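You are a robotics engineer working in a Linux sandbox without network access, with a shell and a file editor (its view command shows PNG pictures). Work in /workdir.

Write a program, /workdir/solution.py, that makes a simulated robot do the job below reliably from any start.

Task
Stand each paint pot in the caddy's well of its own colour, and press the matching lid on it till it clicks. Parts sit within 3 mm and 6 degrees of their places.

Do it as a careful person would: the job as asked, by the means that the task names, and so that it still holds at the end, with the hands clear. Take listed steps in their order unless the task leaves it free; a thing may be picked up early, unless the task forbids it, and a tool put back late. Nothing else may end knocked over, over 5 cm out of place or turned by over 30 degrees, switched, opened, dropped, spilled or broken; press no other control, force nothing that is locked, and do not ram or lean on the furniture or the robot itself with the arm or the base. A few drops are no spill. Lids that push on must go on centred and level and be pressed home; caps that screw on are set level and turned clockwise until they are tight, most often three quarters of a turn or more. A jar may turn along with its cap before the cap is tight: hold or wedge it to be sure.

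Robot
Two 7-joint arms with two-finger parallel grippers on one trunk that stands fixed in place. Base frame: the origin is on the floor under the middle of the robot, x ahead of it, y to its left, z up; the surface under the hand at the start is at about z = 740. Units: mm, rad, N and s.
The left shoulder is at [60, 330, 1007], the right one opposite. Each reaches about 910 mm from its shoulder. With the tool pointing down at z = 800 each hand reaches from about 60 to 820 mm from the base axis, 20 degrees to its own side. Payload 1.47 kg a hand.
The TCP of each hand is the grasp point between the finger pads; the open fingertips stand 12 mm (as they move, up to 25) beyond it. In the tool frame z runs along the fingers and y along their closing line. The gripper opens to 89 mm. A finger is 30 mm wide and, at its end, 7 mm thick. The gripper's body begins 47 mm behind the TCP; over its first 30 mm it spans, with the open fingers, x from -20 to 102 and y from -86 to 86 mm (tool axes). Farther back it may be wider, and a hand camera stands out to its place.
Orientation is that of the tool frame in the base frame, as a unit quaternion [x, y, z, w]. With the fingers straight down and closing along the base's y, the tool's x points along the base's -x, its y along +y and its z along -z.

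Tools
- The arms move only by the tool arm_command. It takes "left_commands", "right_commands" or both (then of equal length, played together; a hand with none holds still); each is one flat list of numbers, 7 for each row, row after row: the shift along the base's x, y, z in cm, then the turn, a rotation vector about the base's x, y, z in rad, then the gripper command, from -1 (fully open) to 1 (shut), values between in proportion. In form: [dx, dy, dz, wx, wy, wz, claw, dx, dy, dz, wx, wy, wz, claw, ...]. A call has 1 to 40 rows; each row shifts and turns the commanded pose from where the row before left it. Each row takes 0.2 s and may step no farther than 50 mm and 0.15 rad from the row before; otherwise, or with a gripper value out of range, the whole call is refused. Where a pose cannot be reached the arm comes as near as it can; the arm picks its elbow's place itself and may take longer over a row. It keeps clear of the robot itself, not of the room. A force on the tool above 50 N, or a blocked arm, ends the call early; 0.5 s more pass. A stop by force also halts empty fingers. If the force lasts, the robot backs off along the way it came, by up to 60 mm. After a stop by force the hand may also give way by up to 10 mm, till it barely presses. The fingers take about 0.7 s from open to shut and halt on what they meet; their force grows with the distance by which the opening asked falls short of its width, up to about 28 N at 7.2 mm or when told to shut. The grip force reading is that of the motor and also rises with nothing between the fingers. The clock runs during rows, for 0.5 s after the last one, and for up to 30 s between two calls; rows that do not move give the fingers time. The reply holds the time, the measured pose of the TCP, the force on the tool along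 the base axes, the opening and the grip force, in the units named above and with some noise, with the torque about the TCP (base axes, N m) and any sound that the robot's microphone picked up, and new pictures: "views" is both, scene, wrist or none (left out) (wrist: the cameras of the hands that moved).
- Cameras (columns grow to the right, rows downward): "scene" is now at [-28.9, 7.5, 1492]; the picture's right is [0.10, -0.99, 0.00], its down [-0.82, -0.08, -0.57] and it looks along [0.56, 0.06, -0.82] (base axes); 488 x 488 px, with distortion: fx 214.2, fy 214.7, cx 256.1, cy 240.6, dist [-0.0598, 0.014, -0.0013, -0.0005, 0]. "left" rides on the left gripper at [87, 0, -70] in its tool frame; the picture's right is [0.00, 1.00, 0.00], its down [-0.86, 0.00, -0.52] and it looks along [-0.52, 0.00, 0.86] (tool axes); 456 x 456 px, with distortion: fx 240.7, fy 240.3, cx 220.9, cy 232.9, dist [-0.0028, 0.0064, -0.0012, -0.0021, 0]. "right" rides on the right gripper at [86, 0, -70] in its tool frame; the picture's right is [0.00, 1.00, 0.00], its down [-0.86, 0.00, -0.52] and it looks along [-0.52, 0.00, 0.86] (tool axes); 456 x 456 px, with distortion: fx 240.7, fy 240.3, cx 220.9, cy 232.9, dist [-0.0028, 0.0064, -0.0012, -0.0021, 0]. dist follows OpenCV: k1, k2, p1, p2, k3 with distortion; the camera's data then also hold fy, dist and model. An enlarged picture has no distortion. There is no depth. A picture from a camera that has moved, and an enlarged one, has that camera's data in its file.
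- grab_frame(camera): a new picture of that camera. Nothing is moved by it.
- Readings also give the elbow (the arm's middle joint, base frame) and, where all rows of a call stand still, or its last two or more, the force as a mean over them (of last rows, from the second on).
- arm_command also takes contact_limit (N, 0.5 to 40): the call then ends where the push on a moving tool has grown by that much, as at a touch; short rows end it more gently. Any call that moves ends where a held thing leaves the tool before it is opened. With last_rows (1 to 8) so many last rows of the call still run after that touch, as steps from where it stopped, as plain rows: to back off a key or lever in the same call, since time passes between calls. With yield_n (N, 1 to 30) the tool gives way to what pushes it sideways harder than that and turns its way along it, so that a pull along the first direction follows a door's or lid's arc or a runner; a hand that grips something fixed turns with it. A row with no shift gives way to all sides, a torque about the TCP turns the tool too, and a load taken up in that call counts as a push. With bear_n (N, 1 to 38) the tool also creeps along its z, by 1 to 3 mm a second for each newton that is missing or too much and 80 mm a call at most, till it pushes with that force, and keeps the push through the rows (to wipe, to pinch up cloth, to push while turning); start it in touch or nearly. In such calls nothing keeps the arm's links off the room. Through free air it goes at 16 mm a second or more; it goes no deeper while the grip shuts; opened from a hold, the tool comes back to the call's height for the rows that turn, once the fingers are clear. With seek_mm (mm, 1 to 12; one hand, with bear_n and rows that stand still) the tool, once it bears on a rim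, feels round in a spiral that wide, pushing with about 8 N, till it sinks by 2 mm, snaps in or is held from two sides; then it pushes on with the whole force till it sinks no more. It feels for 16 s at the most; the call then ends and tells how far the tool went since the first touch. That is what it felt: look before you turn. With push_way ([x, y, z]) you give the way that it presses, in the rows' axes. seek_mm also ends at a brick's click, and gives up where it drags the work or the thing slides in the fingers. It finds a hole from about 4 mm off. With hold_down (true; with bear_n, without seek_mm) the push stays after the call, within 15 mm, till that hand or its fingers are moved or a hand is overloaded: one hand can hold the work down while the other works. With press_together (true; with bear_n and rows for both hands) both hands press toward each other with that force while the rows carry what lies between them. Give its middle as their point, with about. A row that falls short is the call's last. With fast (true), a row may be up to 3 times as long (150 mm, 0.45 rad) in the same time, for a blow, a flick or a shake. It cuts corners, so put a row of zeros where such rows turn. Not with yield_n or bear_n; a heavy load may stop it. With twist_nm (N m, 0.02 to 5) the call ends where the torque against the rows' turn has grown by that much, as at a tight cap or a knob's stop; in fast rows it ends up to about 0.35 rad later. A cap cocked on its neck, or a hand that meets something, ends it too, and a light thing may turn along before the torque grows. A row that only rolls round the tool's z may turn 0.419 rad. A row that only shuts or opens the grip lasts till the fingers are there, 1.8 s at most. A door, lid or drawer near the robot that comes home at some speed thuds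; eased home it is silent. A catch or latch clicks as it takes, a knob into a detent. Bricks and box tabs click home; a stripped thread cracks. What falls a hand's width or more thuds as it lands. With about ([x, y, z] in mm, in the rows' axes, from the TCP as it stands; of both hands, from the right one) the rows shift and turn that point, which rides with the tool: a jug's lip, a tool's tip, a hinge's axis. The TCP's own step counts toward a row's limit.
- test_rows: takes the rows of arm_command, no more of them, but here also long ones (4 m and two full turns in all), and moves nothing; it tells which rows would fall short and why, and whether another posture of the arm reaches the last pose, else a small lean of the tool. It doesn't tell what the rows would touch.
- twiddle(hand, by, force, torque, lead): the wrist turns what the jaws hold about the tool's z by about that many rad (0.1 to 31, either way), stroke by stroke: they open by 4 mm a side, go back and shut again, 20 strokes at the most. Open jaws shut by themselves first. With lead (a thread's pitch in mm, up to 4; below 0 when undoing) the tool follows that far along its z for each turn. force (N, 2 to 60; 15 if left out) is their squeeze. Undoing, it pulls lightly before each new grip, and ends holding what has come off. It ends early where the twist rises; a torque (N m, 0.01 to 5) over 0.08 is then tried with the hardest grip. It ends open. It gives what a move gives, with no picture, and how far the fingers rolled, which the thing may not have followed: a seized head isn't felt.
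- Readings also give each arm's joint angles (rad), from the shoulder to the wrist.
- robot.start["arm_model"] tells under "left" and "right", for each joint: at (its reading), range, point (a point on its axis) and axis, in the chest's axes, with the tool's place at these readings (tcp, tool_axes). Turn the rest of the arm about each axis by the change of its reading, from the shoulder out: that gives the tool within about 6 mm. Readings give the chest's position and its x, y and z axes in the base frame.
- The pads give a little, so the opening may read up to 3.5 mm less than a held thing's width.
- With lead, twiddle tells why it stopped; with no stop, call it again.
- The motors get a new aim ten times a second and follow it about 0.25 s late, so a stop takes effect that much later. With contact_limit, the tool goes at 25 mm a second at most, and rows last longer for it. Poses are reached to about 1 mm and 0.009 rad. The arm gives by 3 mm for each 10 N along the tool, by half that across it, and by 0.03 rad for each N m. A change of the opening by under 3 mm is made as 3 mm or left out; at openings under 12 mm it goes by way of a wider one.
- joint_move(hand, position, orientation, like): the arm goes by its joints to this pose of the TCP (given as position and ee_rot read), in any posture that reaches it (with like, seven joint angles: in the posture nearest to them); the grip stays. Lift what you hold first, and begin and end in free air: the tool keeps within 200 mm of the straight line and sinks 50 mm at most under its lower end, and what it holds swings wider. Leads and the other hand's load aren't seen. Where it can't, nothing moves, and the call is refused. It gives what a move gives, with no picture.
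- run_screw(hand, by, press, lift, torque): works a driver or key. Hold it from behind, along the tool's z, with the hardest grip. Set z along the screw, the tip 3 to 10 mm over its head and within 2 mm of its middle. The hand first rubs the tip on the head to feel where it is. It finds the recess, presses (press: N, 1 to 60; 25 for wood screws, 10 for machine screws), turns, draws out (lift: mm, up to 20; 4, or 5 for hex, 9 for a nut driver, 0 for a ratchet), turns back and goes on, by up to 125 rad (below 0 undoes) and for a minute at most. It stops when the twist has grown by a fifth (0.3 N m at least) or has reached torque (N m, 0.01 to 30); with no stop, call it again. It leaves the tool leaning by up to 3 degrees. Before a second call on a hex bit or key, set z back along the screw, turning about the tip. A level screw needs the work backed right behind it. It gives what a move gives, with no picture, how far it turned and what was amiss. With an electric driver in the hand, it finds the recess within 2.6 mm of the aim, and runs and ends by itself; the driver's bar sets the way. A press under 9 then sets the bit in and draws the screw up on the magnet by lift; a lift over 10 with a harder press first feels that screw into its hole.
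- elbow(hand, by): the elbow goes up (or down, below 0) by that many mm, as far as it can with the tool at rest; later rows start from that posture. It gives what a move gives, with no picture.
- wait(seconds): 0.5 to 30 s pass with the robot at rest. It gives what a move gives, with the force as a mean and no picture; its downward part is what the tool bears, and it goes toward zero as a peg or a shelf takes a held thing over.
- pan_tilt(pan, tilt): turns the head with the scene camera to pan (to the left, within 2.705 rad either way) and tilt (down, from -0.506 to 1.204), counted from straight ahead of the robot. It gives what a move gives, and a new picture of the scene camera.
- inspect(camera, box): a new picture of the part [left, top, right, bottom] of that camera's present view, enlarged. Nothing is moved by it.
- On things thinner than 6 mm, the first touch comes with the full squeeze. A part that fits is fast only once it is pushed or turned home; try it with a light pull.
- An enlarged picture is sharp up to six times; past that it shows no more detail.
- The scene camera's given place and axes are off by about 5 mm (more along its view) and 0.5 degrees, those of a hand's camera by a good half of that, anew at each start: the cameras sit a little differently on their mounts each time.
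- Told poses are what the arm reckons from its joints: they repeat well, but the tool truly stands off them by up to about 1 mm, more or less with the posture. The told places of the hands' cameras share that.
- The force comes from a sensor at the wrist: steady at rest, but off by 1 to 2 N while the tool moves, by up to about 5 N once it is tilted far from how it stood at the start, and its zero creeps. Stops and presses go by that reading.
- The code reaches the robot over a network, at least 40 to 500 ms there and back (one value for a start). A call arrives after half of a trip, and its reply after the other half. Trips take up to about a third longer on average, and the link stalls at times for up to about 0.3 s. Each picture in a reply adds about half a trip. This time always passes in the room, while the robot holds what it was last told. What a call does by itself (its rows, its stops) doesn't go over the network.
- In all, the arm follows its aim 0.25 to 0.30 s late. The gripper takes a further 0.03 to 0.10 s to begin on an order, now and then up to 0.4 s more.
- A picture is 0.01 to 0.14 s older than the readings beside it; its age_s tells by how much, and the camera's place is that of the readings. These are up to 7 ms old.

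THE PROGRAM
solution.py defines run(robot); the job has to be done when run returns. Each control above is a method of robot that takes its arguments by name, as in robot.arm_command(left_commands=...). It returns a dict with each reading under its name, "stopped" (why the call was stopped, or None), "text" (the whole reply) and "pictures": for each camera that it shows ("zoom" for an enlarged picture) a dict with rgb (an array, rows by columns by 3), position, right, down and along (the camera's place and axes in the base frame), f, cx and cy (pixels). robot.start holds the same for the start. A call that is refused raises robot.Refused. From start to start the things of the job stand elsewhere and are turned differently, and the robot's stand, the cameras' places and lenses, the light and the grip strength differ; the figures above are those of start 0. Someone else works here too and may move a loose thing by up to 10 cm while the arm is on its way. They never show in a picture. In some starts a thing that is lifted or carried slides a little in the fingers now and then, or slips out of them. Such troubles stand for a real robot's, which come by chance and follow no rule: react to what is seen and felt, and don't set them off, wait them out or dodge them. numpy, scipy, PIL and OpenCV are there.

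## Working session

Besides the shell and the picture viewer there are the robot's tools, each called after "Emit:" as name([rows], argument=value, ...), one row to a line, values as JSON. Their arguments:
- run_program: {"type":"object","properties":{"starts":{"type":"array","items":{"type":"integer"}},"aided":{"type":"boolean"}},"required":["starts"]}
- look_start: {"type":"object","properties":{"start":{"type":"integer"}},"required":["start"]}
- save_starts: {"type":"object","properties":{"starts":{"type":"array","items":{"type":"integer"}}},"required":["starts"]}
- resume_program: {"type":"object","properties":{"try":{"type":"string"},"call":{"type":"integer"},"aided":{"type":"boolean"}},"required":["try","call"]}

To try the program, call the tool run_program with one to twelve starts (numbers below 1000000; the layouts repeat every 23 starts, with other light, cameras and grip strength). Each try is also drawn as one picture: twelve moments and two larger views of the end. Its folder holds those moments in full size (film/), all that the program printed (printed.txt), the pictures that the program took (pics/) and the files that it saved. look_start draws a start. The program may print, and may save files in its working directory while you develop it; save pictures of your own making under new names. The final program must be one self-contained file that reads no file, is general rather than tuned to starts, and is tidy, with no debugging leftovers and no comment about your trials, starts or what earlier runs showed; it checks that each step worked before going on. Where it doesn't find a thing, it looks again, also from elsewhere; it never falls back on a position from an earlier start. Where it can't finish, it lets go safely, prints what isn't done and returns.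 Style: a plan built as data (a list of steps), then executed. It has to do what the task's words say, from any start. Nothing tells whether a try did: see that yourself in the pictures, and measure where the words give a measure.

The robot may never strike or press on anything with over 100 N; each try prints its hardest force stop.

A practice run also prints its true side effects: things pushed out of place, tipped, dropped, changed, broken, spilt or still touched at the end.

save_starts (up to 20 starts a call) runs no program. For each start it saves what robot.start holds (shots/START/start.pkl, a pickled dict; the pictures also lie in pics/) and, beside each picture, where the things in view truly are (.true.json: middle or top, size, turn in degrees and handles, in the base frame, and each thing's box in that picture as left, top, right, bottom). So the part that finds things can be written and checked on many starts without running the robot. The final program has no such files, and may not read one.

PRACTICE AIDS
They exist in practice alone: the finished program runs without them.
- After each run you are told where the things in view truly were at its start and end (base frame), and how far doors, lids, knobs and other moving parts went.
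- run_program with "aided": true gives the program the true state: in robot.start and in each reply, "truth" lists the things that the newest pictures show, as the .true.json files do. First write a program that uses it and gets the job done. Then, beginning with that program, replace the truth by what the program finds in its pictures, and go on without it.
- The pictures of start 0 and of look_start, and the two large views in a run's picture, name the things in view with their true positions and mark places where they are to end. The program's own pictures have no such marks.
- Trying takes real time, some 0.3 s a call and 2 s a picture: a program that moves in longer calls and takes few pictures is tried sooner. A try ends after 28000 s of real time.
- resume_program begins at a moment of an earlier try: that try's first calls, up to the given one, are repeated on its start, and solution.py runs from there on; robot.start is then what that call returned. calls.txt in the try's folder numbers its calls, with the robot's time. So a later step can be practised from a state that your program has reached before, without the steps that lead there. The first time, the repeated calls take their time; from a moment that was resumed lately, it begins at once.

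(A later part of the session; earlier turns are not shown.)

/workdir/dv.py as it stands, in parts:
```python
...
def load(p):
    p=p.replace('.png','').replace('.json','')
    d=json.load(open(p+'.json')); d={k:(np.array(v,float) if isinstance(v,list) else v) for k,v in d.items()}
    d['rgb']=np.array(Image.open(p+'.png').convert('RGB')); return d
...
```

Emit:
run_program(starts=[2,4,6,9], aided=true)

```text
start 2: the program ran to its end; ended at 325 s after 174 calls; force stops 0; side effects: none; picture: runs/008_start2/film.png
truly, at the start (base frame, mm): paint caddy middle [698.0, 8.0, 753.0], turned -101.0 degrees; red paint pot middle [560.0, 358.0, 759.0], turned 76.0 degrees; orange paint pot middle [519.0, 61.0, 759.0], turned 68.0 degrees; yellow paint pot middle [602.0, 292.0, 759.0], turned -77.0 degrees; green paint pot middle [573.0, 224.0, 759.0], turned 110.0 degrees; blue paint pot middle [541.0, 141.0, 759.0], turned -137.0 degrees; purple paint pot middle [417.0, 102.0, 759.0], turned -137.0 degrees; red pot lid middle [785.0, -208.0, 746.0], turned -79.0 degrees; orange pot lid middle [446.0, -155.0, 746.0], turned 142.0 degrees; yellow pot lid middle [573.0, -311.0, 746.0], turned -171.0 degrees; green pot lid middle [714.0, -267.0, 746.0], turned -3.0 degrees; blue pot lid middle [524.0, -43.0, 746.0], turned 61.0 degrees; purple pot lid middle [651.0, -371.0, 746.0], turned -98.0 degrees; painted ladybird middle [537.0, 420.0, 750.0], turned -90.0 degrees; red rose head middle [630.0, 421.0, 752.0], turned -90.0 degrees; pink daisy head middle [538.0, 505.0, 751.0], turned -90.0 degrees
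truly, at the end (base frame, mm): paint caddy middle [692.0, 3.0, 753.0], turned -104.0 degrees; red paint pot middle [679.0, 116.0, 778.0], turned 51.0 degrees; orange paint pot middle [733.0, 86.0, 771.0], turned 76.0 degrees; yellow paint pot middle [719.0, 384.0, 758.0], turned -89.0 degrees; green paint pot middle [726.0, -43.0, 776.0], turned 90.0 degrees; red pot lid middle [680.0, 104.0, 789.0], turned -28.0 degrees; orange pot lid middle [733.0, 86.0, 788.0], turned 171.0 degrees; yellow pot lid middle [750.0, 26.0, 772.0], turned -149.0 degrees; green pot lid middle [726.0, -46.0, 793.0], turned 14.0 degrees; blue pot lid middle [682.0, -92.0, 792.0], turned 41.0 degrees; purple pot lid middle [621.0, -94.0, 788.0], turned -75.0 degrees; pink daisy head middle [538.0, 505.0, 751.0], turned -90.0 degrees; painted ladybird middle [537.0, 420.0, 750.0], turned -90.0 degrees; leaf pair middle [533.0, 600.0, 746.0], turned 9.0 degrees; yellow daisy head middle [628.0, 505.0, 751.0], turned -90.0 degrees; red rose head middle [630.0, 421.0, 752.0], turned -90.0 degrees
-0.2, -0.2, 0.3] w 42.3 27.9 t 289.7 
insert r [700.  -85.8 803.4] -> [700.0, -85.2, 808.2] F [0.0, 0.0, 1.4] w 42.3 27.9 t 291.3 ["stopped in row 1 (right hand): the force on the tool changed by as much as was asked; the commanded pose now lies on the row's line, as far along as t"]
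bottom at 782.8333333333334
bear30 r [700.  -85.2 808.2] -> [701.6, -84.9, 803.7] F [-6.0, -2.9, 21.2] w 42.3 27.8 t 292.8 ['heard: snap']
relax r [701.6 -84.9 803.7] -> [701.6, -85.0, 803.7] F [-5.9, -2.8, 21.1] w 42.3 28.1 t 294.2 
open r [701.6 -84.9 803.7] -> [701.9, -84.9, 803.2] F [0.0, 0.0, 0.2] w 51.6 0.1 t 295.7 
 r [701.6 -84.9 838.7] -> [698.0, -86.2, 821.8] F [0.1, 0.1, 0.3] w 51.6 0.0 t 297.1 
END ([700.0, -86.0, 788.0], 0, [782.0, 794.0]) well [700.  -85.9] ([699.0, 6.0, 753.0], 0, [740.0, 766.0])
===== green pot lid right 15
 r [ 713.6 -267.   841.9] -> [713.7, -267.4, 841.9] F [0.4, -0.2, -0.2] w 60.3 0.0 t 299.2 
 r [ 713.6 -267.   782.4] -> [713.4, -267.7, 781.6] F [0.3, 0.0, -0.5] w 60.3 0.0 t 300.6 
 r [ 713.6 -267.   768.4] -> [713.8, -267.4, 767.9] F [0.5, 0.2, 0.0] w 60.3 0.1 t 301.9 
grip r [ 713.6 -267.   768.4] -> [713.7, -267.4, 768.1] F [0.2, 0.2, 0.0] w 42.0 28.1 t 303.8 
lift r [ 713.6 -267.   836.4] -> [713.0, -266.6, 836.5] F [0.4, 0.1, -0.2] w 42.0 27.6 t 305.3 
REL (array([-5.9,  0.3, 21.7]), 0)
carry r [736.  -35.  836.4] -> [735.6, -34.3, 836.0] F [0.1, -0.3, -0.1] w 42.0 28.1 t 307.9 
REL (array([-5.7,  0.8, 21.3]), 1)
 r [736.4 -34.9 823.4] -> [736.2, -34.7, 822.7] F [0.4, -0.3, -0.1] w 42.0 27.9 t 309.5 
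insert r [736.4 -34.9 806.4] -> [736.1, -34.6, 811.6] F [0.3, 0.0, 0.7] w 42.0 28.1 t 311.1 ["stopped in row 1 (right hand): the force on the tool changed by as much as was asked; the commanded pose now lies on the row's line, as far along as t"]
bottom at 783.1642846026965
bear30 r [736.1 -34.6 811.6] -> [737.4, -34.0, 811.0] F [-13.6, -6.1, 25.5] w 42.0 28.1 t 312.6 
bear38 r [737.4 -34.  811. ] -> [740.4, -32.6, 801.6] F [-10.7, -5.3, 29.9] w 41.2 26.9 t 314.1 ['heard: snap']
relax r [740.4 -32.6 801.6] -> [740.5, -32.6, 801.2] F [-10.5, -5.1, 29.4] w 41.2 25.9 t 315.5 
open r [740.4 -32.6 801.6] -> [740.3, -32.7, 801.4] F [0.5, -0.1, -0.2] w 51.3 0.1 t 317.4 
 r [740.4 -32.6 836.6] -> [736.0, -34.6, 807.4] F [0.1, -0.1, -0.3] w 51.3 0.1 t 319.6 
END ([737.0, -35.0, 788.0], 0, [782.0, 794.0]) well [736.4 -34.9] ([699.0, 6.0, 753.0], 0, [740.0, 766.0])
 r [ 330 -480  950] -> [331.6, -479.9, 950.2] F [0.0, -0.2, 0.3] w 51.3 0.1 t 324.0

start 4: the program ran to its end; ended at 290 s after 170 calls; force stops 0; side effects: none; picture: runs/008_start4/film.png
truly, at the start (base frame, mm): paint caddy middle [667.0, -63.0, 753.0], turned -74.0 degrees; red paint pot middle [385.0, 46.0, 759.0], turned 12.0 degrees; orange paint pot middle [483.0, -5.0, 759.0], turned -99.0 degrees; yellow paint pot middle [504.0, 134.0, 759.0], turned -87.0 degrees; green paint pot middle [636.0, 251.0, 759.0], turned -168.0 degrees; blue paint pot middle [836.0, 162.0, 759.0], turned 50.0 degrees; purple paint pot middle [725.0, 203.0, 759.0], turned -68.0 degrees; red pot lid middle [437.0, -400.0, 746.0], turned -83.0 degrees; orange pot lid middle [612.0, -468.0, 746.0], turned -131.0 degrees; yellow pot lid middle [437.0, -227.0, 746.0], turned 19.0 degrees; green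 pot lid middle [777.0, -364.0, 746.0], turned 160.0 degrees; blue pot lid middle [598.0, -319.0, 746.0], turned -24.0 degrees; purple pot lid middle [501.0, -135.0, 746.0], turned -174.0 degrees; painted ladybird middle [537.0, 320.0, 750.0], turned -90.0 degrees; red rose head middle [630.0, 321.0, 752.0], turned -90.0 degrees; pink daisy head middle [538.0, 405.0, 751.0], turned -90.0 degrees
truly, at the end (base frame, mm): paint caddy middle [668.0, -63.0, 753.0], turned -74.0 degrees; orange paint pot middle [661.0, 29.0, 771.0], turned -86.0 degrees; yellow paint pot middle [702.0, -20.0, 771.0], turned -99.0 degrees; green paint pot middle [720.0, -83.0, 771.0], turned 167.0 degrees; blue paint pot middle [710.0, -145.0, 771.0], turned 26.0 degrees; purple paint pot middle [656.0, -183.0, 771.0], turned -96.0 degrees; red pot lid middle [596.0, 34.0, 788.0], turned -39.0 degrees; orange pot lid middle [661.0, 29.0, 788.0], turned -86.0 degrees; yellow pot lid middle [702.0, -20.0, 788.0], turned 30.0 degrees; green pot lid middle [720.0, -83.0, 788.0], turned -175.0 degrees; blue pot lid middle [710.0, -145.0, 788.0], turned -8.0 degrees; purple pot lid middle [656.0, -183.0, 788.0], turned 180.0 degrees; leaf pair middle [533.0, 500.0, 746.0], turned 9.0 degrees; pink daisy head middle [538.0, 405.0, 751.0], turned -90.0 degrees; leaf pair middle [533.0, 565.0, 746.0], turned -4.0 degrees; leaf pair middle [533.0, 630.0, 746.0], turned 3.0 degrees
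(array([-0.2, -1. , 19.5]), 0)
carry r [ 708.2 -145.1  833.4] -> [708.1, -145.2, 834.2] F [-0.3, 0.4, 0.1] w 42.5 27.9 t 258.2 
REL (array([-0.8, -1.5, 19.2]), 0)
 r [ 709.3 -146.3  819.4] -> [709.6, -146.5, 819.6] F [-0.4, 0.4, 0.1] w 42.5 27.7 t 259.4 
insert r [ 709.3 -146.3  802.4] -> [709.2, -146.5, 808.7] F [-0.3, 0.3, 1.2] w 42.5 27.6 t 260.9 ["stopped in row 1 (right hand): the force on the tool changed by as much as was asked; the commanded pose now lies on the row's line, as far along as t"]
bottom at 784.3333333333334
bear30 r [ 709.2 -146.5  808.7] -> [710.5, -146.3, 807.3] F [-12.7, -2.9, 26.9] w 42.5 28.0 t 262.3 ['heard: snap']
relax r [ 710.5 -146.3  807.3] -> [710.6, -146.2, 807.3] F [-12.4, -2.9, 26.7] w 42.5 27.3 t 263.6 
open r [ 710.5 -146.3  807.3] -> [710.4, -146.2, 807.6] F [-0.2, 0.5, 0.1] w 51.2 0.1 t 265.4 
 r [ 710.5 -146.3  842.3] -> [708.4, -146.6, 823.1] F [-0.3, 0.5, 0.0] w 51.2 0.2 t 266.7 
END ([710.0, -145.0, 788.0], 0, [782.0, 794.0]) well [ 709.2 -145.1] ([668.0, -63.0, 753.0], 0, [740.0, 766.0])
===== green pot lid right 5
 r [ 776.9 -364.   840.1] -> [776.7, -364.1, 839.4] F [-0.2, 0.5, 0.1] w 61.2 0.0 t 268.9 
 r [ 776.9 -364.   780.6] -> [776.4, -364.3, 779.5] F [-0.3, 0.5, -0.4] w 61.2 0.0 t 270.2 
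 r [ 776.9 -364.   766.6] -> [777.2, -364.0, 765.9] F [-0.2, 0.5, -0.1] w 61.2 0.1 t 271.4 
grip r [ 776.9 -364.   766.6] -> [777.3, -364.2, 765.9] F [-0.2, 0.4, 0.0] w 41.5 27.8 t 273.0 
lift r [ 776.9 -364.   834.6] -> [777.0, -363.7, 834.4] F [-0.2, 0.4, -0.1] w 41.5 27.9 t 274.4 
REL (array([-1.8, -1.7, 19.3]), 0)
carry r [719.4 -83.4 834.6] -> [719.8, -81.9, 833.6] F [-0.2, 0.5, -0.1] w 41.5 28.2 t 277.3 
REL (array([-2.1, -1.1, 19.5]), 0)
 r [720.  -85.7 822.6] -> [720.2, -85.7, 822.1] F [-0.3, 0.4, -0.1] w 41.5 28.1 t 278.6 
insert r [720.  -85.7 805.6] -> [720.9, -84.7, 809.3] F [-1.9, 0.1, 5.4] w 41.5 27.6 t 279.9 
bottom at 781.7168170643288
bear30 r [720.9 -84.7 809.3] -> [722.0, -84.2, 807.7] F [-13.8, -4.1, 26.4] w 41.5 27.0 t 281.3 ['heard: snap']
relax r [722.  -84.2 807.7] -> [722.1, -84.1, 807.7] F [-13.5, -4.0, 26.2] w 41.5 27.6 t 282.6 
open r [722.  -84.2 807.7] -> [721.5, -84.2, 808.2] F [0.0, 0.4, -0.1] w 50.5 0.0 t 284.5 
 r [722.  -84.2 842.7] -> [720.1, -85.4, 821.5] F [0.0, 0.4, -0.1] w 50.5 0.2 t 285.7 
END ([720.0, -83.0, 788.0], 0, [782.0, 794.0]) well [719.9 -82.5] ([668.0, -63.0, 753.0], 0, [740.0, 766.0])
 r [ 330 -480  950] -> [329.5, -480.8, 949.8] F [0.1, 0.1, -0.2] w 50.5 0.0 t 289.0

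start 6: the program ran to its end; ended at 280 s after 167 calls; force stops 0; side effects: none; picture: runs/008_start6/film.png
truly, at the start (base frame, mm): paint caddy middle [738.0, -77.0, 753.0], turned -90.0 degrees; red paint pot middle [739.0, 239.0, 759.0], turned 35.0 degrees; orange paint pot middle [486.0, -1.0, 759.0], turned 140.0 degrees; yellow paint pot middle [488.0, -74.0, 759.0], turned 38.0 degrees; green paint pot middle [417.0, -2.0, 759.0], turned 61.0 degrees; blue paint pot middle [460.0, 172.0, 759.0], turned -102.0 degrees; purple paint pot middle [592.0, 6.0, 759.0], turned -56.0 degrees; red pot lid middle [539.0, -273.0, 746.0], turned 167.0 degrees; orange pot lid middle [619.0, -437.0, 746.0], turned -161.0 degrees; yellow pot lid middle [659.0, -293.0, 746.0], turned 46.0 degrees; green pot lid middle [744.0, -330.0, 746.0], turned -37.0 degrees; blue pot lid middle [597.0, -185.0, 746.0], turned 134.0 degrees; purple pot lid middle [601.0, -73.0, 746.0], turned -10.0 degrees; painted ladybird middle [587.0, 370.0, 750.0], turned -90.0 degrees; red rose head middle [680.0, 371.0, 752.0], turned -90.0 degrees
truly, at the end (base frame, mm): paint caddy middle [738.0, -76.0, 753.0], turned -91.0 degrees; red paint pot middle [697.0, 37.0, 771.0], turned 17.0 degrees; orange paint pot middle [758.0, 14.0, 771.0], turned 128.0 degrees; yellow paint pot middle [782.0, -44.0, 771.0], turned 31.0 degrees; blue paint pot middle [754.0, -166.0, 771.0], turned -142.0 degrees; purple paint pot middle [692.0, -187.0, 771.0], turned -77.0 degrees; red pot lid middle [697.0, 37.0, 788.0], turned -169.0 degrees; orange pot lid middle [758.0, 14.0, 788.0], turned -129.0 degrees; yellow pot lid middle [782.0, -44.0, 788.0], turned 64.0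 degrees; green pot lid middle [781.0, -110.0, 788.0], turned -22.0 degrees; blue pot lid middle [754.0, -166.0, 788.0], turned 132.0 degrees; purple pot lid middle [692.0, -187.0, 788.0], turned -25.0 degrees; pink daisy head middle [588.0, 455.0, 751.0], turned -90.0 degrees; leaf pair middle [583.0, 550.0, 746.0], turned 9.0 degrees; painted ladybird middle [587.0, 370.0, 750.0], turned -90.0 degrees; leaf pair middle [583.0, 615.0, 746.0], turned -4.0 degrees
), 0)
carry r [ 754.7 -166.4  835.6] -> [754.7, -166.4, 835.6] F [-0.3, 0.3, 0.2] w 42.3 26.2 t 247.9 
REL (array([-3.6,  0.5, 21.3]), 0)
 r [ 754.7 -165.7  822.6] -> [754.9, -165.1, 822.1] F [-0.6, 0.2, 0.1] w 42.3 25.7 t 249.2 
insert r [ 754.7 -165.7  805.6] -> [755.1, -165.1, 811.4] F [-3.7, -0.3, 7.0] w 42.3 26.2 t 250.5 
bottom at 783.7911989631046
bear30 r [ 755.1 -165.1  811.4] -> [754.1, -165.5, 809.8] F [-9.3, -2.1, 25.7] w 42.3 26.3 t 251.9 ['heard: snap']
relax r [ 754.1 -165.5  809.8] -> [754.2, -165.6, 809.8] F [-9.1, -2.1, 25.2] w 42.3 25.7 t 253.2 
open r [ 754.1 -165.5  809.8] -> [753.8, -165.8, 809.8] F [0.0, 0.2, 0.1] w 51.6 0.0 t 255.0 
 r [ 754.1 -165.5  844.8] -> [750.4, -166.1, 823.4] F [-0.4, 0.3, 0.4] w 51.6 0.0 t 256.2 
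END ([754.0, -166.0, 788.0], 0, [782.0, 794.0]) well [ 754.9 -166.3] ([738.0, -76.0, 753.0], 0, [740.0, 766.0])
===== green pot lid right 15
 r [ 743.6 -330.   841.9] -> [743.0, -330.8, 840.8] F [-0.4, 0.5, 0.1] w 60.3 0.1 t 258.1 
 r [ 743.6 -330.   782.4] -> [743.5, -330.3, 781.7] F [-0.2, 0.2, 1.1] w 60.3 0.1 t 259.2 
 r [ 743.6 -330.   768.4] -> [743.6, -330.4, 767.2] F [-0.5, 0.5, 0.0] w 60.3 0.1 t 260.4 
grip r [ 743.6 -330.   768.4] -> [743.6, -330.4, 767.4] F [-0.3, 0.5, 0.2] w 42.0 25.5 t 261.9 
lift r [ 743.6 -330.   836.4] -> [742.7, -330.2, 836.1] F [-0.1, 0.4, 0.1] w 42.0 25.7 t 263.3 
REL (array([-5. ,  0.7, 20.5]), 0)
carry r [ 781.6 -109.9  836.4] -> [780.2, -110.5, 835.5] F [-0.4, 0.4, 0.0] w 42.0 26.1 t 266.0 
REL (array([-5. ,  0.7, 20.9]), 1)
 r [ 782.5 -108.7  823.4] -> [781.2, -109.4, 822.5] F [0.0, 0.6, 0.5] w 42.0 26.1 t 267.5 
insert r [ 782.5 -108.7  806.4] -> [781.4, -109.0, 810.5] F [-1.2, 0.1, 1.7] w 42.0 25.3 t 269.0 ["stopped in row 1 (right hand): the force on the tool changed by as much as was asked; the commanded pose now lies on the row's line, as far along as t"]
bottom at 782.0642846026965
bear30 r [ 781.4 -109.   810.5] -> [783.3, -109.2, 809.2] F [-13.8, -4.6, 24.0] w 42.0 25.4 t 270.4 ['heard: snap']
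relax r [ 783.3 -109.2  809.2] -> [783.4, -109.2, 809.2] F [-13.6, -4.6, 23.8] w 42.0 25.9 t 271.6 
open r [ 783.3 -109.2  809.2] -> [782.6, -109.3, 809.9] F [-0.5, 0.5, 0.0] w 51.3 0.2 t 273.5 
 r [ 783.3 -109.2  844.2] -> [782.0, -109.4, 823.6] F [-0.4, 0.5, 0.5] w 51.3 0.1 t 274.7 
END ([781.0, -110.0, 788.0], 0, [782.0, 794.0]) well [ 781.9 -109.8] ([738.0, -76.0, 753.0], 0, [740.0, 766.0])
 r [ 330 -480  950] -> [330.5, -480.1, 949.3] F [-0.3, 0.1, -0.1] w 51.3 0.1 t 279.0

start 9: the program ran to its end; ended at 339 s after 167 calls; force stops 1, the hardest at 50 N; side effects: none; picture: runs/008_start9/film.png
truly, at the start (base frame, mm): paint caddy middle [671.0, 31.0, 753.0], turned -173.0 degrees; red paint pot middle [386.0, 169.0, 759.0], turned 95.0 degrees; orange paint pot middle [464.0, 41.0, 759.0], turned -92.0 degrees; yellow paint pot middle [685.0, 311.0, 759.0], turned -118.0 degrees; green paint pot middle [737.0, 200.0, 759.0], turned -96.0 degrees; blue paint pot middle [834.0, 280.0, 759.0], turned -70.0 degrees; purple paint pot middle [478.0, 205.0, 759.0], turned 97.0 degrees; red pot lid middle [752.0, -272.0, 746.0], turned 94.0 degrees; orange pot lid middle [502.0, -192.0, 746.0], turned -49.0 degrees; yellow pot lid middle [580.0, -119.0, 746.0], turned 91.0 degrees; green pot lid middle [718.0, -124.0, 746.0], turned -105.0 degrees; blue pot lid middle [649.0, -212.0, 746.0], turned -145.0 degrees; purple pot lid middle [571.0, -271.0, 746.0], turned -94.0 degrees
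truly, at the end (base frame, mm): paint caddy middle [672.0, 31.0, 753.0], turned -173.0 degrees; red paint pot middle [778.0, 88.0, 771.0], turned 119.0 degrees; orange paint pot middle [764.0, 24.0, 771.0], turned -80.0 degrees; yellow paint pot middle [710.0, -9.0, 771.0], turned -143.0 degrees; red pot lid middle [778.0, 88.0, 788.0], turned 115.0 degrees; orange pot lid middle [764.0, 24.0, 788.0], turned -22.0 degrees; yellow pot lid middle [710.0, -9.0, 788.0], turned 104.0 degrees; green pot lid middle [645.0, -17.0, 789.0], turned -37.0 degrees; blue pot lid middle [585.0, 3.0, 788.0], turned -125.0 degrees; purple pot lid middle [556.0, 62.0, 788.0], turned -65.0 degrees; painted ladybird middle [587.0, 470.0, 750.0], turned -90.0 degrees; pink daisy head middle [588.0, 555.0, 751.0], turned -90.0 degrees; leaf pair middle [583.0, 650.0, 746.0], turned 9.0 degrees; red rose head middle [680.0, 471.0, 752.0], turned -90.0 degrees; yellow daisy head middle [678.0, 555.0, 751.0], turned -90.0 degrees
 far: 1, the hardest at 50 N']
 r [584.9   2.9 841.6] -> [582.8, 0.2, 823.2] F [0.2, -0.1, -0.1] w 51.1 0.0 t 307.2 ['stops so far: 1, the hardest at 50 N']
END ([585.0, 3.0, 788.0], 0, [782.0, 794.0]) well [584.9   1.7] ([672.0, 31.0, 753.0], 0, [740.0, 766.0])
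===== green pot lid right 0
 r [ 718.  -124.   838.9] -> [717.8, -124.4, 838.8] F [0.3, -0.3, 0.2] w 61.2 0.0 t 309.6 ['stops so far: 1, the hardest at 50 N']
 r [ 718.  -124.   779.4] -> [718.2, -123.1, 779.8] F [0.3, 0.1, 0.3] w 61.2 0.0 t 311.3 ['stops so far: 1, the hardest at 50 N']
 r [ 718.  -124.   765.4] -> [717.4, -123.9, 765.1] F [0.1, 0.0, 0.1] w 61.2 0.0 t 312.8 ['stops so far: 1, the hardest at 50 N']
grip r [ 718.  -124.   765.4] -> [717.5, -123.9, 765.4] F [0.0, -0.1, 0.0] w 42.5 27.6 t 315.2 ['stops so far: 1, the hardest at 50 N']
lift r [ 718.  -124.   833.4] -> [717.2, -123.7, 833.4] F [-0.1, -0.2, 0.0] w 42.5 27.6 t 317.0 ['stops so far: 1, the hardest at 50 N']
REL (array([-0.2,  0.2, 19.4]), 0)
carry r [644.7 -17.2 833.4] -> [643.5, -16.4, 833.9] F [0.1, -0.2, 0.1] w 42.5 27.8 t 319.4 ['stops so far: 1, the hardest at 50 N']
REL (array([ 0.7, -0.1, 19.9]), 0)
 r [645.3 -17.4 820.4] -> [644.5, -17.0, 819.5] F [0.1, -0.3, 0.0] w 42.5 27.8 t 321.6 ['stops so far: 1, the hardest at 50 N']
insert r [645.3 -17.4 803.4] -> [645.0, -16.3, 808.8] F [-0.3, -0.3, 1.1] w 42.5 27.5 t 323.5 ['stops so far: 1, the hardest at 50 N', "stopped in row 1 (right hand): the force on the tool changed by as much as was asked; the commanded pose now lies on the row's line, as far along as t"]
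bottom at 783.4333333333333
bear30 r [645.  -16.3 808.8] -> [647.2, -14.9, 803.8] F [-6.5, -2.5, 19.4] w 42.5 27.3 t 325.3 ['stops so far: 1, the hardest at 50 N']
bear38 r [647.2 -14.9 803.8] -> [649.9, -13.7, 789.9] F [-6.3, -3.2, 27.4] w 41.6 25.3 t 327.1 ['stops so far: 1, the hardest at 50 N']
relax r [649.9 -13.7 789.9] -> [649.9, -13.7, 789.9] F [-6.0, -2.9, 27.2] w 41.6 24.9 t 328.6 ['stops so far: 1, the hardest at 50 N']
open r [649.9 -13.7 789.9] -> [649.7, -13.9, 790.2] F [0.0, -0.1, 0.1] w 50.4 0.0 t 330.9 ['stops so far: 1, the hardest at 50 N']
 r [649.9 -13.7 824.9] -> [644.6, -16.6, 802.6] F [0.5, -0.1, 0.0] w 50.4 0.1 t 332.4 ['stops so far: 1, the hardest at 50 N']
END ([645.0, -16.0, 789.0], 0, [783.0, 795.0]) well [644.7 -17.2] ([672.0, 31.0, 753.0], 0, [740.0, 766.0])
 r [ 330 -480  950] -> [331.1, -478.8, 949.8] F [0.2, 0.0, 0.1] w 50.4 0.1 t 337.1 ['stops so far: 1, the hardest at 50 N']
```

```bash
cd /workdir; ls runs; for d in runs/00[89]* runs/01[01]*; do echo $d; grep -E "=====|REL|MOVED|LOST|LIES|EMPTY|END|bottom|snap" $d/printed.txt | sed 's/^bear\([0-9]*\) .* F \(\[[^]]*\]\).*/snap\1 \2/; s/array//; s/\.0\b//g; s/ well.*//; s/ paint//' | tr '\n' ' ' | sed 's/=====/\n/g; s/  */ /g' | cut -c1-250; echo; done
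```

```text
003_start0
004_start0
005_start1
006_start1
007_start0
008_start2
008_start4
008_start6
008_start9
runs/008_start2

 yellow pot left 15 REL (([-4.2, 0. , 25.1]), 0) REL (([ -26.1, -114.4, 90.5]), 90) LOST stopped in row 7 (left hand): the held thing left the tool; the commanded pose is now the measured one LIES ([719, 384, 758], 90, [733, 783]) 
 orange pot left 10 REL (([-4.7, -0.3, 24.8]), 0) REL (([-4. , -0.6, 24.6]), 0) bottom at 764.3003143112974 END ([733, 93, 771], 0, [752, 790]) 
 red pot left 0 MOVED red pot 98.73196037757987 REL (([ 1.4, 0.5, 22.2]), 0) REL (([ 1.3, 0.1, 22.1]), 0) bottom at 752.7333333333333 END ([676, 127, 771], 0, [752, 790]) 
 purple pot right 0 REL (([-0.2, 1.1, 21.7]), 0) REL (([-0.5, 0.3, 22.4]), 0) bottom at 751.3333333333333 END ([634, -93, 771], 0, [752, 790]) 
 blue pot right 0 REL (([ 0.3, 0.2, 22.3]), 0) REL (([ 1. , 0.6, 22.2]), 0) bottom at 751.5333333333333 END ([699, -84, 771], 0, [752, 790]) 
 green pot right 15 REL (([-5. , -0. , 24.4]), 0) REL (([-5.4, 0.7, 24.7]), 0) bottom at 751.5847291069231 END ([736, -32, 771], 0, [752, 790]) 
 yellow pot lid right 25 REL (([-9. , 0.7, 21.8]), 0) REL (([-8.2, 0.6, 21.9]), 0) bottom at 777.3301802232813 END ([755, 35, 772], 0, [766, 778]) 
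 orange pot lid left 10 REL (([-3. , -0.1, 21.1]), 0) REL (([-4. , -0.2, 20.8]), 0) bottom at 788.7911989631046 snap38 [-12.3, 6.7, 29.8] END ([734, 93, 788], 0, [782, 794]) 
 red pot lid right 20 REL (([-7.3, 0.7, 21.6]), 0) REL (([-7.3, 0.6, 22. ]), 0) bottom at 782.7423673006913 snap38 [2, 0.6, 19] END ([677, 127, 788], 0, [782, 794]) 
 purple pot lid right 0 REL (([-1.6, 0.4, 18.6]), 0) REL (([-1.3, 0.6, 18.9]), 0) bottom at 782.4333333333333 snap30 [-12.4, -4.9, 28.8] END ([635, -96, 788], 0, [782, 794]) 
 blue pot lid right 0 REL (([-0.7, -0.3, 18.7]), 0) REL (([ 0.2, 0.3, 19. ]), 0) bottom at 782.8333333333334 snap30 [-6, -2.9, 21.2] END ([700, -86, 788], 0, [782, 794]) 
 green pot lid right 15 REL (([-5.9, 0.3, 21.7]), 0) REL (([-5.7, 0.8, 21.3]), 1) bottom at 783.1642846026965 snap38 [-10.7, -5.3, 29.9] END ([737, -35, 788], 0, [782, 794]) 

runs/008_start4

 yellow pot right 5 MOVED yellow pot 61.85466837676846 MOVED yellow pot 35.22782990761707 REL (([-0.9, -1. , 24.6]), 0) REL (([-0.3, -1.4, 24.7]), 0) bottom at 751.6191002454738 END ([701, -19, 771], 0, [752, 790]) 
 orange pot left 0 REL (([ 0.7, 0.8, 23.5]), 0) REL (([ 0.6, 0.7, 23.2]), 0) bottom at 752.5333333333333 END ([661, 28, 771], 0, [752, 790]) 
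 red pot left 0 REL (([-0.4, 1.2, 19.8]), 0) REL (([-0.5, 0.2, 19.9]), 0) bottom at 749.0333333333333 END ([594, 33, 771], 0, [752, 790]) 
 purple pot left 25 REL (([-10.2, 1.1, 25.9]), 0) REL (([-9.5, 1. , 25. ]), 0) bottom at 752.5863955510595 END ([655, -184, 771], 0, [752, 790]) 
 blue pot left 30 REL (([-10.4, 0.8, 24.4]), 0) REL (([-11.1, 1.5, 24.8]), 0) bottom at 752.3112451207408 END ([710, -145, 771], 0, [752, 790]) 
 green pot left 25 REL (([-10.7, 1.1, 24.9]), 0) REL (([-10.6, 1.2, 24.3]), 0) bottom at 751.3863955510594 END ([719, -83, 771], 0, [752, 790]) 
 yellow pot lid right 5 REL (([-2.1, -1.1, 20.5]), 0) REL (([-2.5, -1.4, 20.6]), 0) bottom at 784.1168170643289 snap30 [-12.6, -7.1, 27.4] END ([702, -20, 788], 0, [782, 794]) 
 orange pot lid right 5 REL (([-1.2, -1.2, 20.1]), 0) REL (([-1.5, -1.1, 20. ]), 0) bottom at 782.6168170643289 snap30 [-11.3, -6.5, 26.1] END ([661, 29, 788], 0, [782, 794]) 
 red pot lid right 0 REL (([ 0.7, -0.6, 19.7]), 0) REL (([ 0.5, -1.2, 20.2]), 1) bottom at 782.7333333333333 snap30 [-7.9, -5.1, 25.7] END ([596, 34, 788], 0, [782, 794]) 
 purple pot lid right 0 REL (([ 1.2, -0.5, 18.8]), 0) REL (([ 0.9, -1. , 19.1]), 0) insert r [ 653.3 -183.4 803.4] -> [653.2, -184.2, 813.1] F [-0.3, 0.4, -0.4] w 41.5 27.1 t 241.2 ['heard: snap', "stopped in row 1 (right hand): the force on the tool
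 blue pot lid right 0 REL (([-0.2, -1. , 19.5]), 0) REL (([-0.8, -1.5, 19.2]), 0) bottom at 784.3333333333334 snap30 [-12.7, -2.9, 26.9] END ([710, -145, 788], 0, [782, 794]) 
 green pot lid right 5 REL (([-1.8, -1.7, 19.3]), 0) REL (([-2.1, -1.1, 19.5]), 0) bottom at 781.7168170643288 snap30 [-13.8, -4.1, 26.4] END ([720, -83, 788], 0, [782, 794]) 

runs/008_start6

 yellow pot right 25 REL (([-9.9, 0.7, 25.1]), 0) REL (([-10.4, 0.7, 25.3]), 0) bottom at 763.4863955510594 END ([783, -45, 771], 0, [752, 790]) 
 orange pot right 20 REL (([-8.2, 0.3, 25.1]), 0) REL (([-9.1, 1. , 28.1]), 2) bottom at 763.7785517282198 END ([757, 13, 771], 0, [752, 790]) 
 red pot left 5 REL (([-1.3, -0. , 22.4]), 0) REL (([-1.5, 0.1, 22.6]), 0) bottom at 750.8191002454738 END ([695, 36, 771], 0, [752, 790]) 
 purple pot right 0 REL (([-2.8, 0.3, 22.2]), 0) REL (([-2.1, 0.5, 22.5]), 0) bottom at 751.7333333333333 END ([694, -189, 771], 0, [752, 790]) 
 blue pot right 10 REL (([-4.2, 0.7, 25.2]), 0) REL (([-4. , 0.7, 24.3]), 1) bottom at 751.6003143112973 END ([756, -167, 771], 0, [752, 790]) 
 green pot right 15 REL (([-4.6, 0.1, 25.1]), 0) REL (([-4.9, 0.2, 24.8]), 0) bottom at 751.384729106923 END ([782, -110, 771], 0, [752, 790]) 
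 yellow pot lid right 25 REL (([-9.2, 0.7, 21.5]), 0) REL (([-8.9, 0.1, 21.4]), 0) bottom at 782.7301802232814 snap30 [-13.2, -7, 25.4] END ([783, -44, 788], 0, [782, 794]) 
 orange pot lid right 20 REL (([-6.7, 0. , 21.6]), 0) REL (([-8.1, 0.2, 20.9]), 0) bottom at 782.5423673006914 snap30 [-12.2, -5.3, 24.9] END ([758, 14, 788], 0, [782, 794]) 
 red pot lid right 10 REL (([-3.6, 0.9, 21.7]), 0) REL (([-3.5, -0.1, 21.8]), 0) bottom at 783.7911989631046 snap30 [-9.1, -5.7, 23.8] END ([697, 37, 788], 0, [782, 794]) 
 purple pot lid right 0 REL (([-0.5, 0.7, 20.2]), 0) REL (([-0.7, 0.9, 19.6]), 0) bottom at 783.3333333333334 snap30 [-5.7, -0.8, 18.3] END ([692, -187, 788], 0, [782, 794]) 
 blue pot lid right 10 REL (([-3.8, 0.6, 21.4]), 0) REL (([-3.6, 0.5, 21.3]), 0) bottom at 783.7911989631046 snap30 [-9.3, -2.1, 25.7] END ([754, -166, 788], 0, [782, 794]) 
 green pot lid right 15 REL (([-5. , 0.7, 20.5]), 0) REL (([-5. , 0.7, 20.9]), 1) bottom at 782.0642846026965 snap30 [-13.8, -4.6, 24] END ([781, -110, 788], 0, [782, 794]) 

runs/008_start9

 yellow pot left 10 REL (([-5.8, 0.2, 24.5]), 0) REL (([-5.3, -0.2, 24. ]), 0) bottom at 752.0003143112974 END ([709, -9, 771], 0, [752, 790]) 
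 orange pot left 20 REL (([-8.7, -0.5, 24.9]), 0) REL (([-8.7, 0.5, 25.4]), 0) bottom at 752.3785517282198 END ([763, 24, 771], 0, [752, 790]) 
 red pot left 20 REL (([-7.8, -0.3, 25.6]), 1) REL (([-8.1, -0.3, 25.6]), 1) bottom at 761.2785517282198 END ([777, 88, 771], 0, [752, 790]) 
 purple pot left 0 REL (([-0.7, -0.1, 22.4]), 0) REL (([-0.5, 0.5, 22.2]), 0) bottom at 751.9333333333333 END ([555, 61, 771], 0, [752, 790]) 
 blue pot left 20 REL (([-8.4, -0.2, 25. ]), 0) REL (([-8.5, 0.7, 25. ]), 0) bottom at 751.5785517282198 END ([584, 2, 771], 0, [752, 790]) 
 green pot left 0 REL (([-0.4, 0.4, 22.9]), 0) REL (([-0.8, 0.5, 22.4]), 0) bottom at 753.1333333333333 END ([644, -17, 771], 0, [752, 790]) 
 yellow pot lid left 10 REL (([-3.6, 0.1, 21.3]), 0) REL (([-3.5, 0.4, 21.7]), 0) bottom at 783.2911989631046 snap30 [-14.8, 8.3, 27.1] END ([710, -9, 788], 0, [782, 794]) 
 orange pot lid left 20 REL (([-7.3, 0.1, 22.4]), 0) REL (([-7.5, 0.6, 22.1]), 0) bottom at 783.2423673006913 snap30 [-11, 5, 24.6] END ([763, 24, 788], 0, [782, 794]) 
 red pot lid right 35 REL (([-10.4, 0.1, 21.3]), 0) REL (([-9.5, -0.2, 21.9]), 0) bottom at 787.8459246643704 snap38 [-0.5, 0.6, -0.4] END ([778, 88, 788], 0, [782, 794]) 
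 purple pot lid right 0 REL (([-0.2, -0.5, 19.3]), 0) REL (([-0.7, -0.3, 19.3]), 0) bottom at 783.2333333333333 snap30 [-5.3, -5.2, 20] END ([556, 62, 788], 0, [782, 794]) 
 blue pot lid right 0 REL (([ 0.5, 0.4, 19.2]), 0) REL (([ 0.5, -0.3, 19.2]), 0) bottom at 782.9333333333333 snap30 [-11, -6, 26.5] END ([585, 3, 788], 0, [782, 794]) 
 green pot lid right 0 REL (([-0.2, 0.2, 19.4]), 0) REL (([ 0.7, -0.1, 19.9]), 0) bottom at 783.4333333333333 END ([645, -16, 789], 0, [783, 795]) 

runs/01[01]*
grep: runs/01[01]*/printed.txt: No such file or directory
```

```bash
cd /workdir; grep -A14 "===== yellow paint" runs/008_start2/printed.txt | cut -c1-200; grep -A6 "===== yellow paint" runs/008_start4/printed.txt | cut -c1-120; grep -A16 "===== red pot lid" runs/008_start9/printed.txt | cut -c1-260 | tail -10;  grep -A11 "===== purple pot lid" runs/008_start4/printed.txt | cut -c1-200 | tail -3
python3 - <<'E'
import pickle,numpy as np
from PIL import Image
L=pickle.load(open('/workdir/runs/008_start2/log.pkl','rb'))
sel=[e for e in L if e['label'] in('survey','lostsurvey')]+[e for e in L if e['label']=='calib'][:3]+[e for e in L if e.get('name')=='yellow paint pot'][1:4]
W=Image.new('RGB',(488*3,488*4))
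for k,e in enumerate(sel): W.paste(Image.fromarray(e['pic']['rgb']),((k%3)*488,(k//3)*488))
W.save('/workdir/m.png')
E
```

```text
===== yellow paint pot left 15
 l [601.5 292.  842.5] -> [600.1, 292.6, 842.3] F [0.0, 0.3, -0.1] w 53.9 0.0 t 49.2 
 l [601.5 292.  808.5] -> [599.7, 292.9, 808.6] F [-0.1, 0.1, 0.0] w 53.9 0.1 t 50.5 
 l [601.5 292.  784.5] -> [599.8, 292.6, 784.5] F [-0.1, 0.0, -0.4] w 53.9 0.0 t 52.3 
grip l [601.5 292.  784.5] -> [599.6, 292.6, 784.2] F [-0.3, 0.0, -0.2] w 35.7 27.6 t 53.7 
lift l [601.5 292.  852.5] -> [599.6, 293.1, 853.3] F [-0.1, 0.2, -0.6] w 35.7 28.0 t 55.2 
REL (array([-4.2,  0. , 25.1]), 0)
carry l [747.5  32.1 852.5] -> [692.3, 128.9, 852.6] F [-0.1, 0.3, -0.2] w 0.0 20.5 t 57.5 ['stopped in row 7 (left hand): the held thing left the tool; the commanded pose is now the measured one']
REL (array([ -26.1, -114.4,   90.5]), 90)
LOST stopped in row 7 (left hand): the held thing left the tool; the commanded pose is now the measured one
 l [692.3 128.9 852.6] -> [692.3, 129.0, 852.6] F [-0.4, 0.1, 0.0] w 60.0 0.1 t 60.2 
 l [330 480 950] -> [329.7, 481.0, 949.5] F [0.2, 0.1, 0.0] w 60.0 0.0 t 63.6 
LIES ([719.0, 384.0, 758.0], 90, [733.0, 783.0])
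===== orange paint pot left 10
 l [518.7  61.2 841.7] -> [518.7, 61.4, 842.1] F [0.0, 0.0, -0.1] w 53.9 0.1 t 67.9 
===== yellow paint pot right 5
 r [503.9 133.9 840.7] -> [503.9, 132.1, 840.5] F [0.0, 0.0, -0.3] w 54.0 0.2 t 46.6 
MOVED yellow paint pot 61.85466837676846
 r [554.9 168.9 840.7] -> [554.9, 167.5, 840.4] F [0.0, -0.2, -0.4] w 54.0 0.2 t 47.9 
MOVED yellow paint pot 35.22782990761707
 r [583.9 188.9 840.7] -> [584.0, 186.8, 840.2] F [-0.1, 0.2, 0.0] w 54.0 0.0 t 49.2 
 r [583.9 188.9 806.7] -> [584.6, 187.0, 806.8] F [-0.1, -0.1, -0.3] w 54.0 0.1 t 50.9 
carry r [774.2  86.5 837.7] -> [774.1, 85.4, 838.4] F [-0.7, 0.3, -0.4] w 42.5 27.9 t 245.9 
REL (array([-9.5, -0.2, 21.9]), 0)
 r [774.4  88.4 824.7] -> [774.2, 87.1, 824.8] F [-0.9, 0.2, -0.3] w 42.5 28.0 t 248.2 
insert r [774.4  88.4 807.7] -> [775.8, 87.9, 817.5] F [-1.4, -0.6, 6.6] w 42.5 28.4 t 249.8 
bottom at 787.8459246643704
bear30 r [775.8  87.9 817.5] -> [777.4, 88.1, 815.2] F [-6.9, -4.0, 23.6] w 42.5 27.3 t 251.6 
bear38 r [777.4  88.1 815.2] -> [774.1, 86.3, 793.9] F [-0.5, 0.6, -0.4] w 41.9 26.8 t 253.3 ['heard: snap', 'stops so far: 1, the hardest at 50 N', 'stopped in row 4 (right hand): the force on the tool passed its limit at 50 N (the readings are from after the
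relax r [774.1  86.3 793.9] -> [774.3, 86.2, 793.8] F [-0.4, 0.1, -0.4] w 41.9 26.2 t 254.8 ['stops so far: 1, the hardest at 50 N']
open r [774.1  86.3 793.9] -> [774.2, 86.2, 793.8] F [-0.7, 0.2, -0.4] w 50.8 0.2 t 256.2 ['stops so far: 1, the hardest at 50 N']
 r [774.1  86.3 828.9] -> [774.1, 86.4, 829.1] F [-0.6, 0.3, -0.3] w 50.8 0.0 t 257.9 ['stops so far: 1, the hardest at 50 N']
 r [ 653.3 -183.4  820.4] -> [653.1, -183.9, 820.1] F [-0.5, 0.5, 0.1] w 41.5 27.5 t 239.7 
insert r [ 653.3 -183.4  803.4] -> [653.2, -184.2, 813.1] F [-0.3, 0.4, -0.4] w 41.5 27.1 t 241.2 ['heard: snap', "stopped in row 1 (right hand): the force on the tool changed by as much as was asked;
bottom at 787.7333333333333
```

View /workdir/m.png

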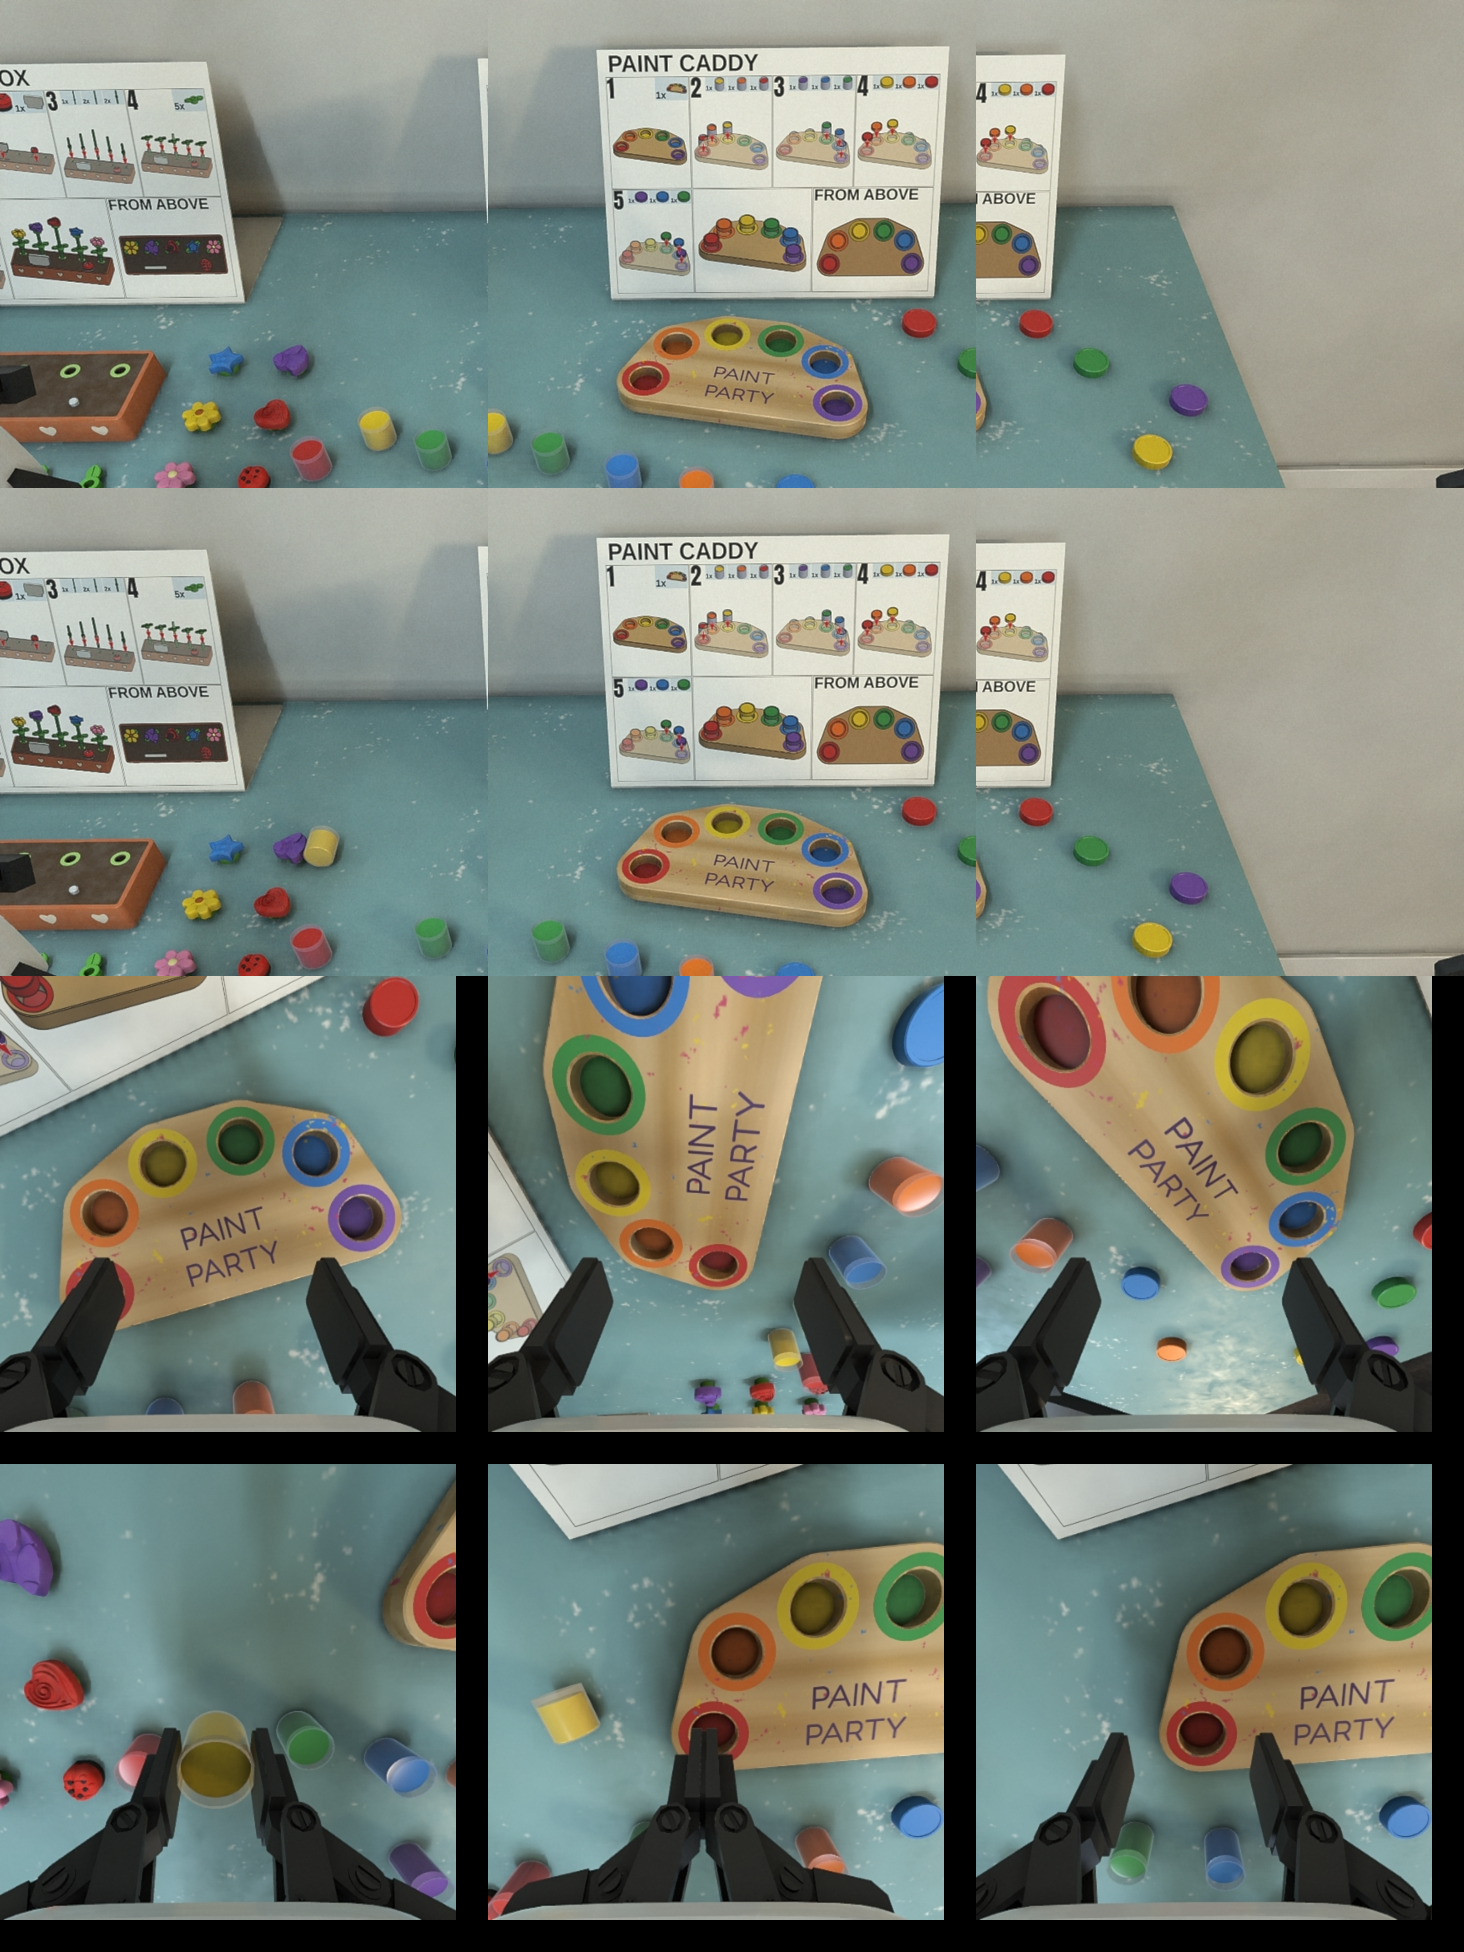

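```bash
cd /workdir; python3 - <<'E'
import pickle,numpy as np
from PIL import Image
sel=[]
for s in (4,9):
    L=pickle.load(open(f'/workdir/runs/008_start{s}/log.pkl','rb'))
    sel+=[e for e in L if e['label']=='held']
W=Image.new('RGB',(320*6,320*4))
for k,e in enumerate(sel): W.paste(Image.fromarray(e['pic']['rgb']).resize((320,320),Image.LANCZOS),((k%6)*320,(k//6)*320))
W.save('/workdir/m.png')
E
```

```text
(no output)
```

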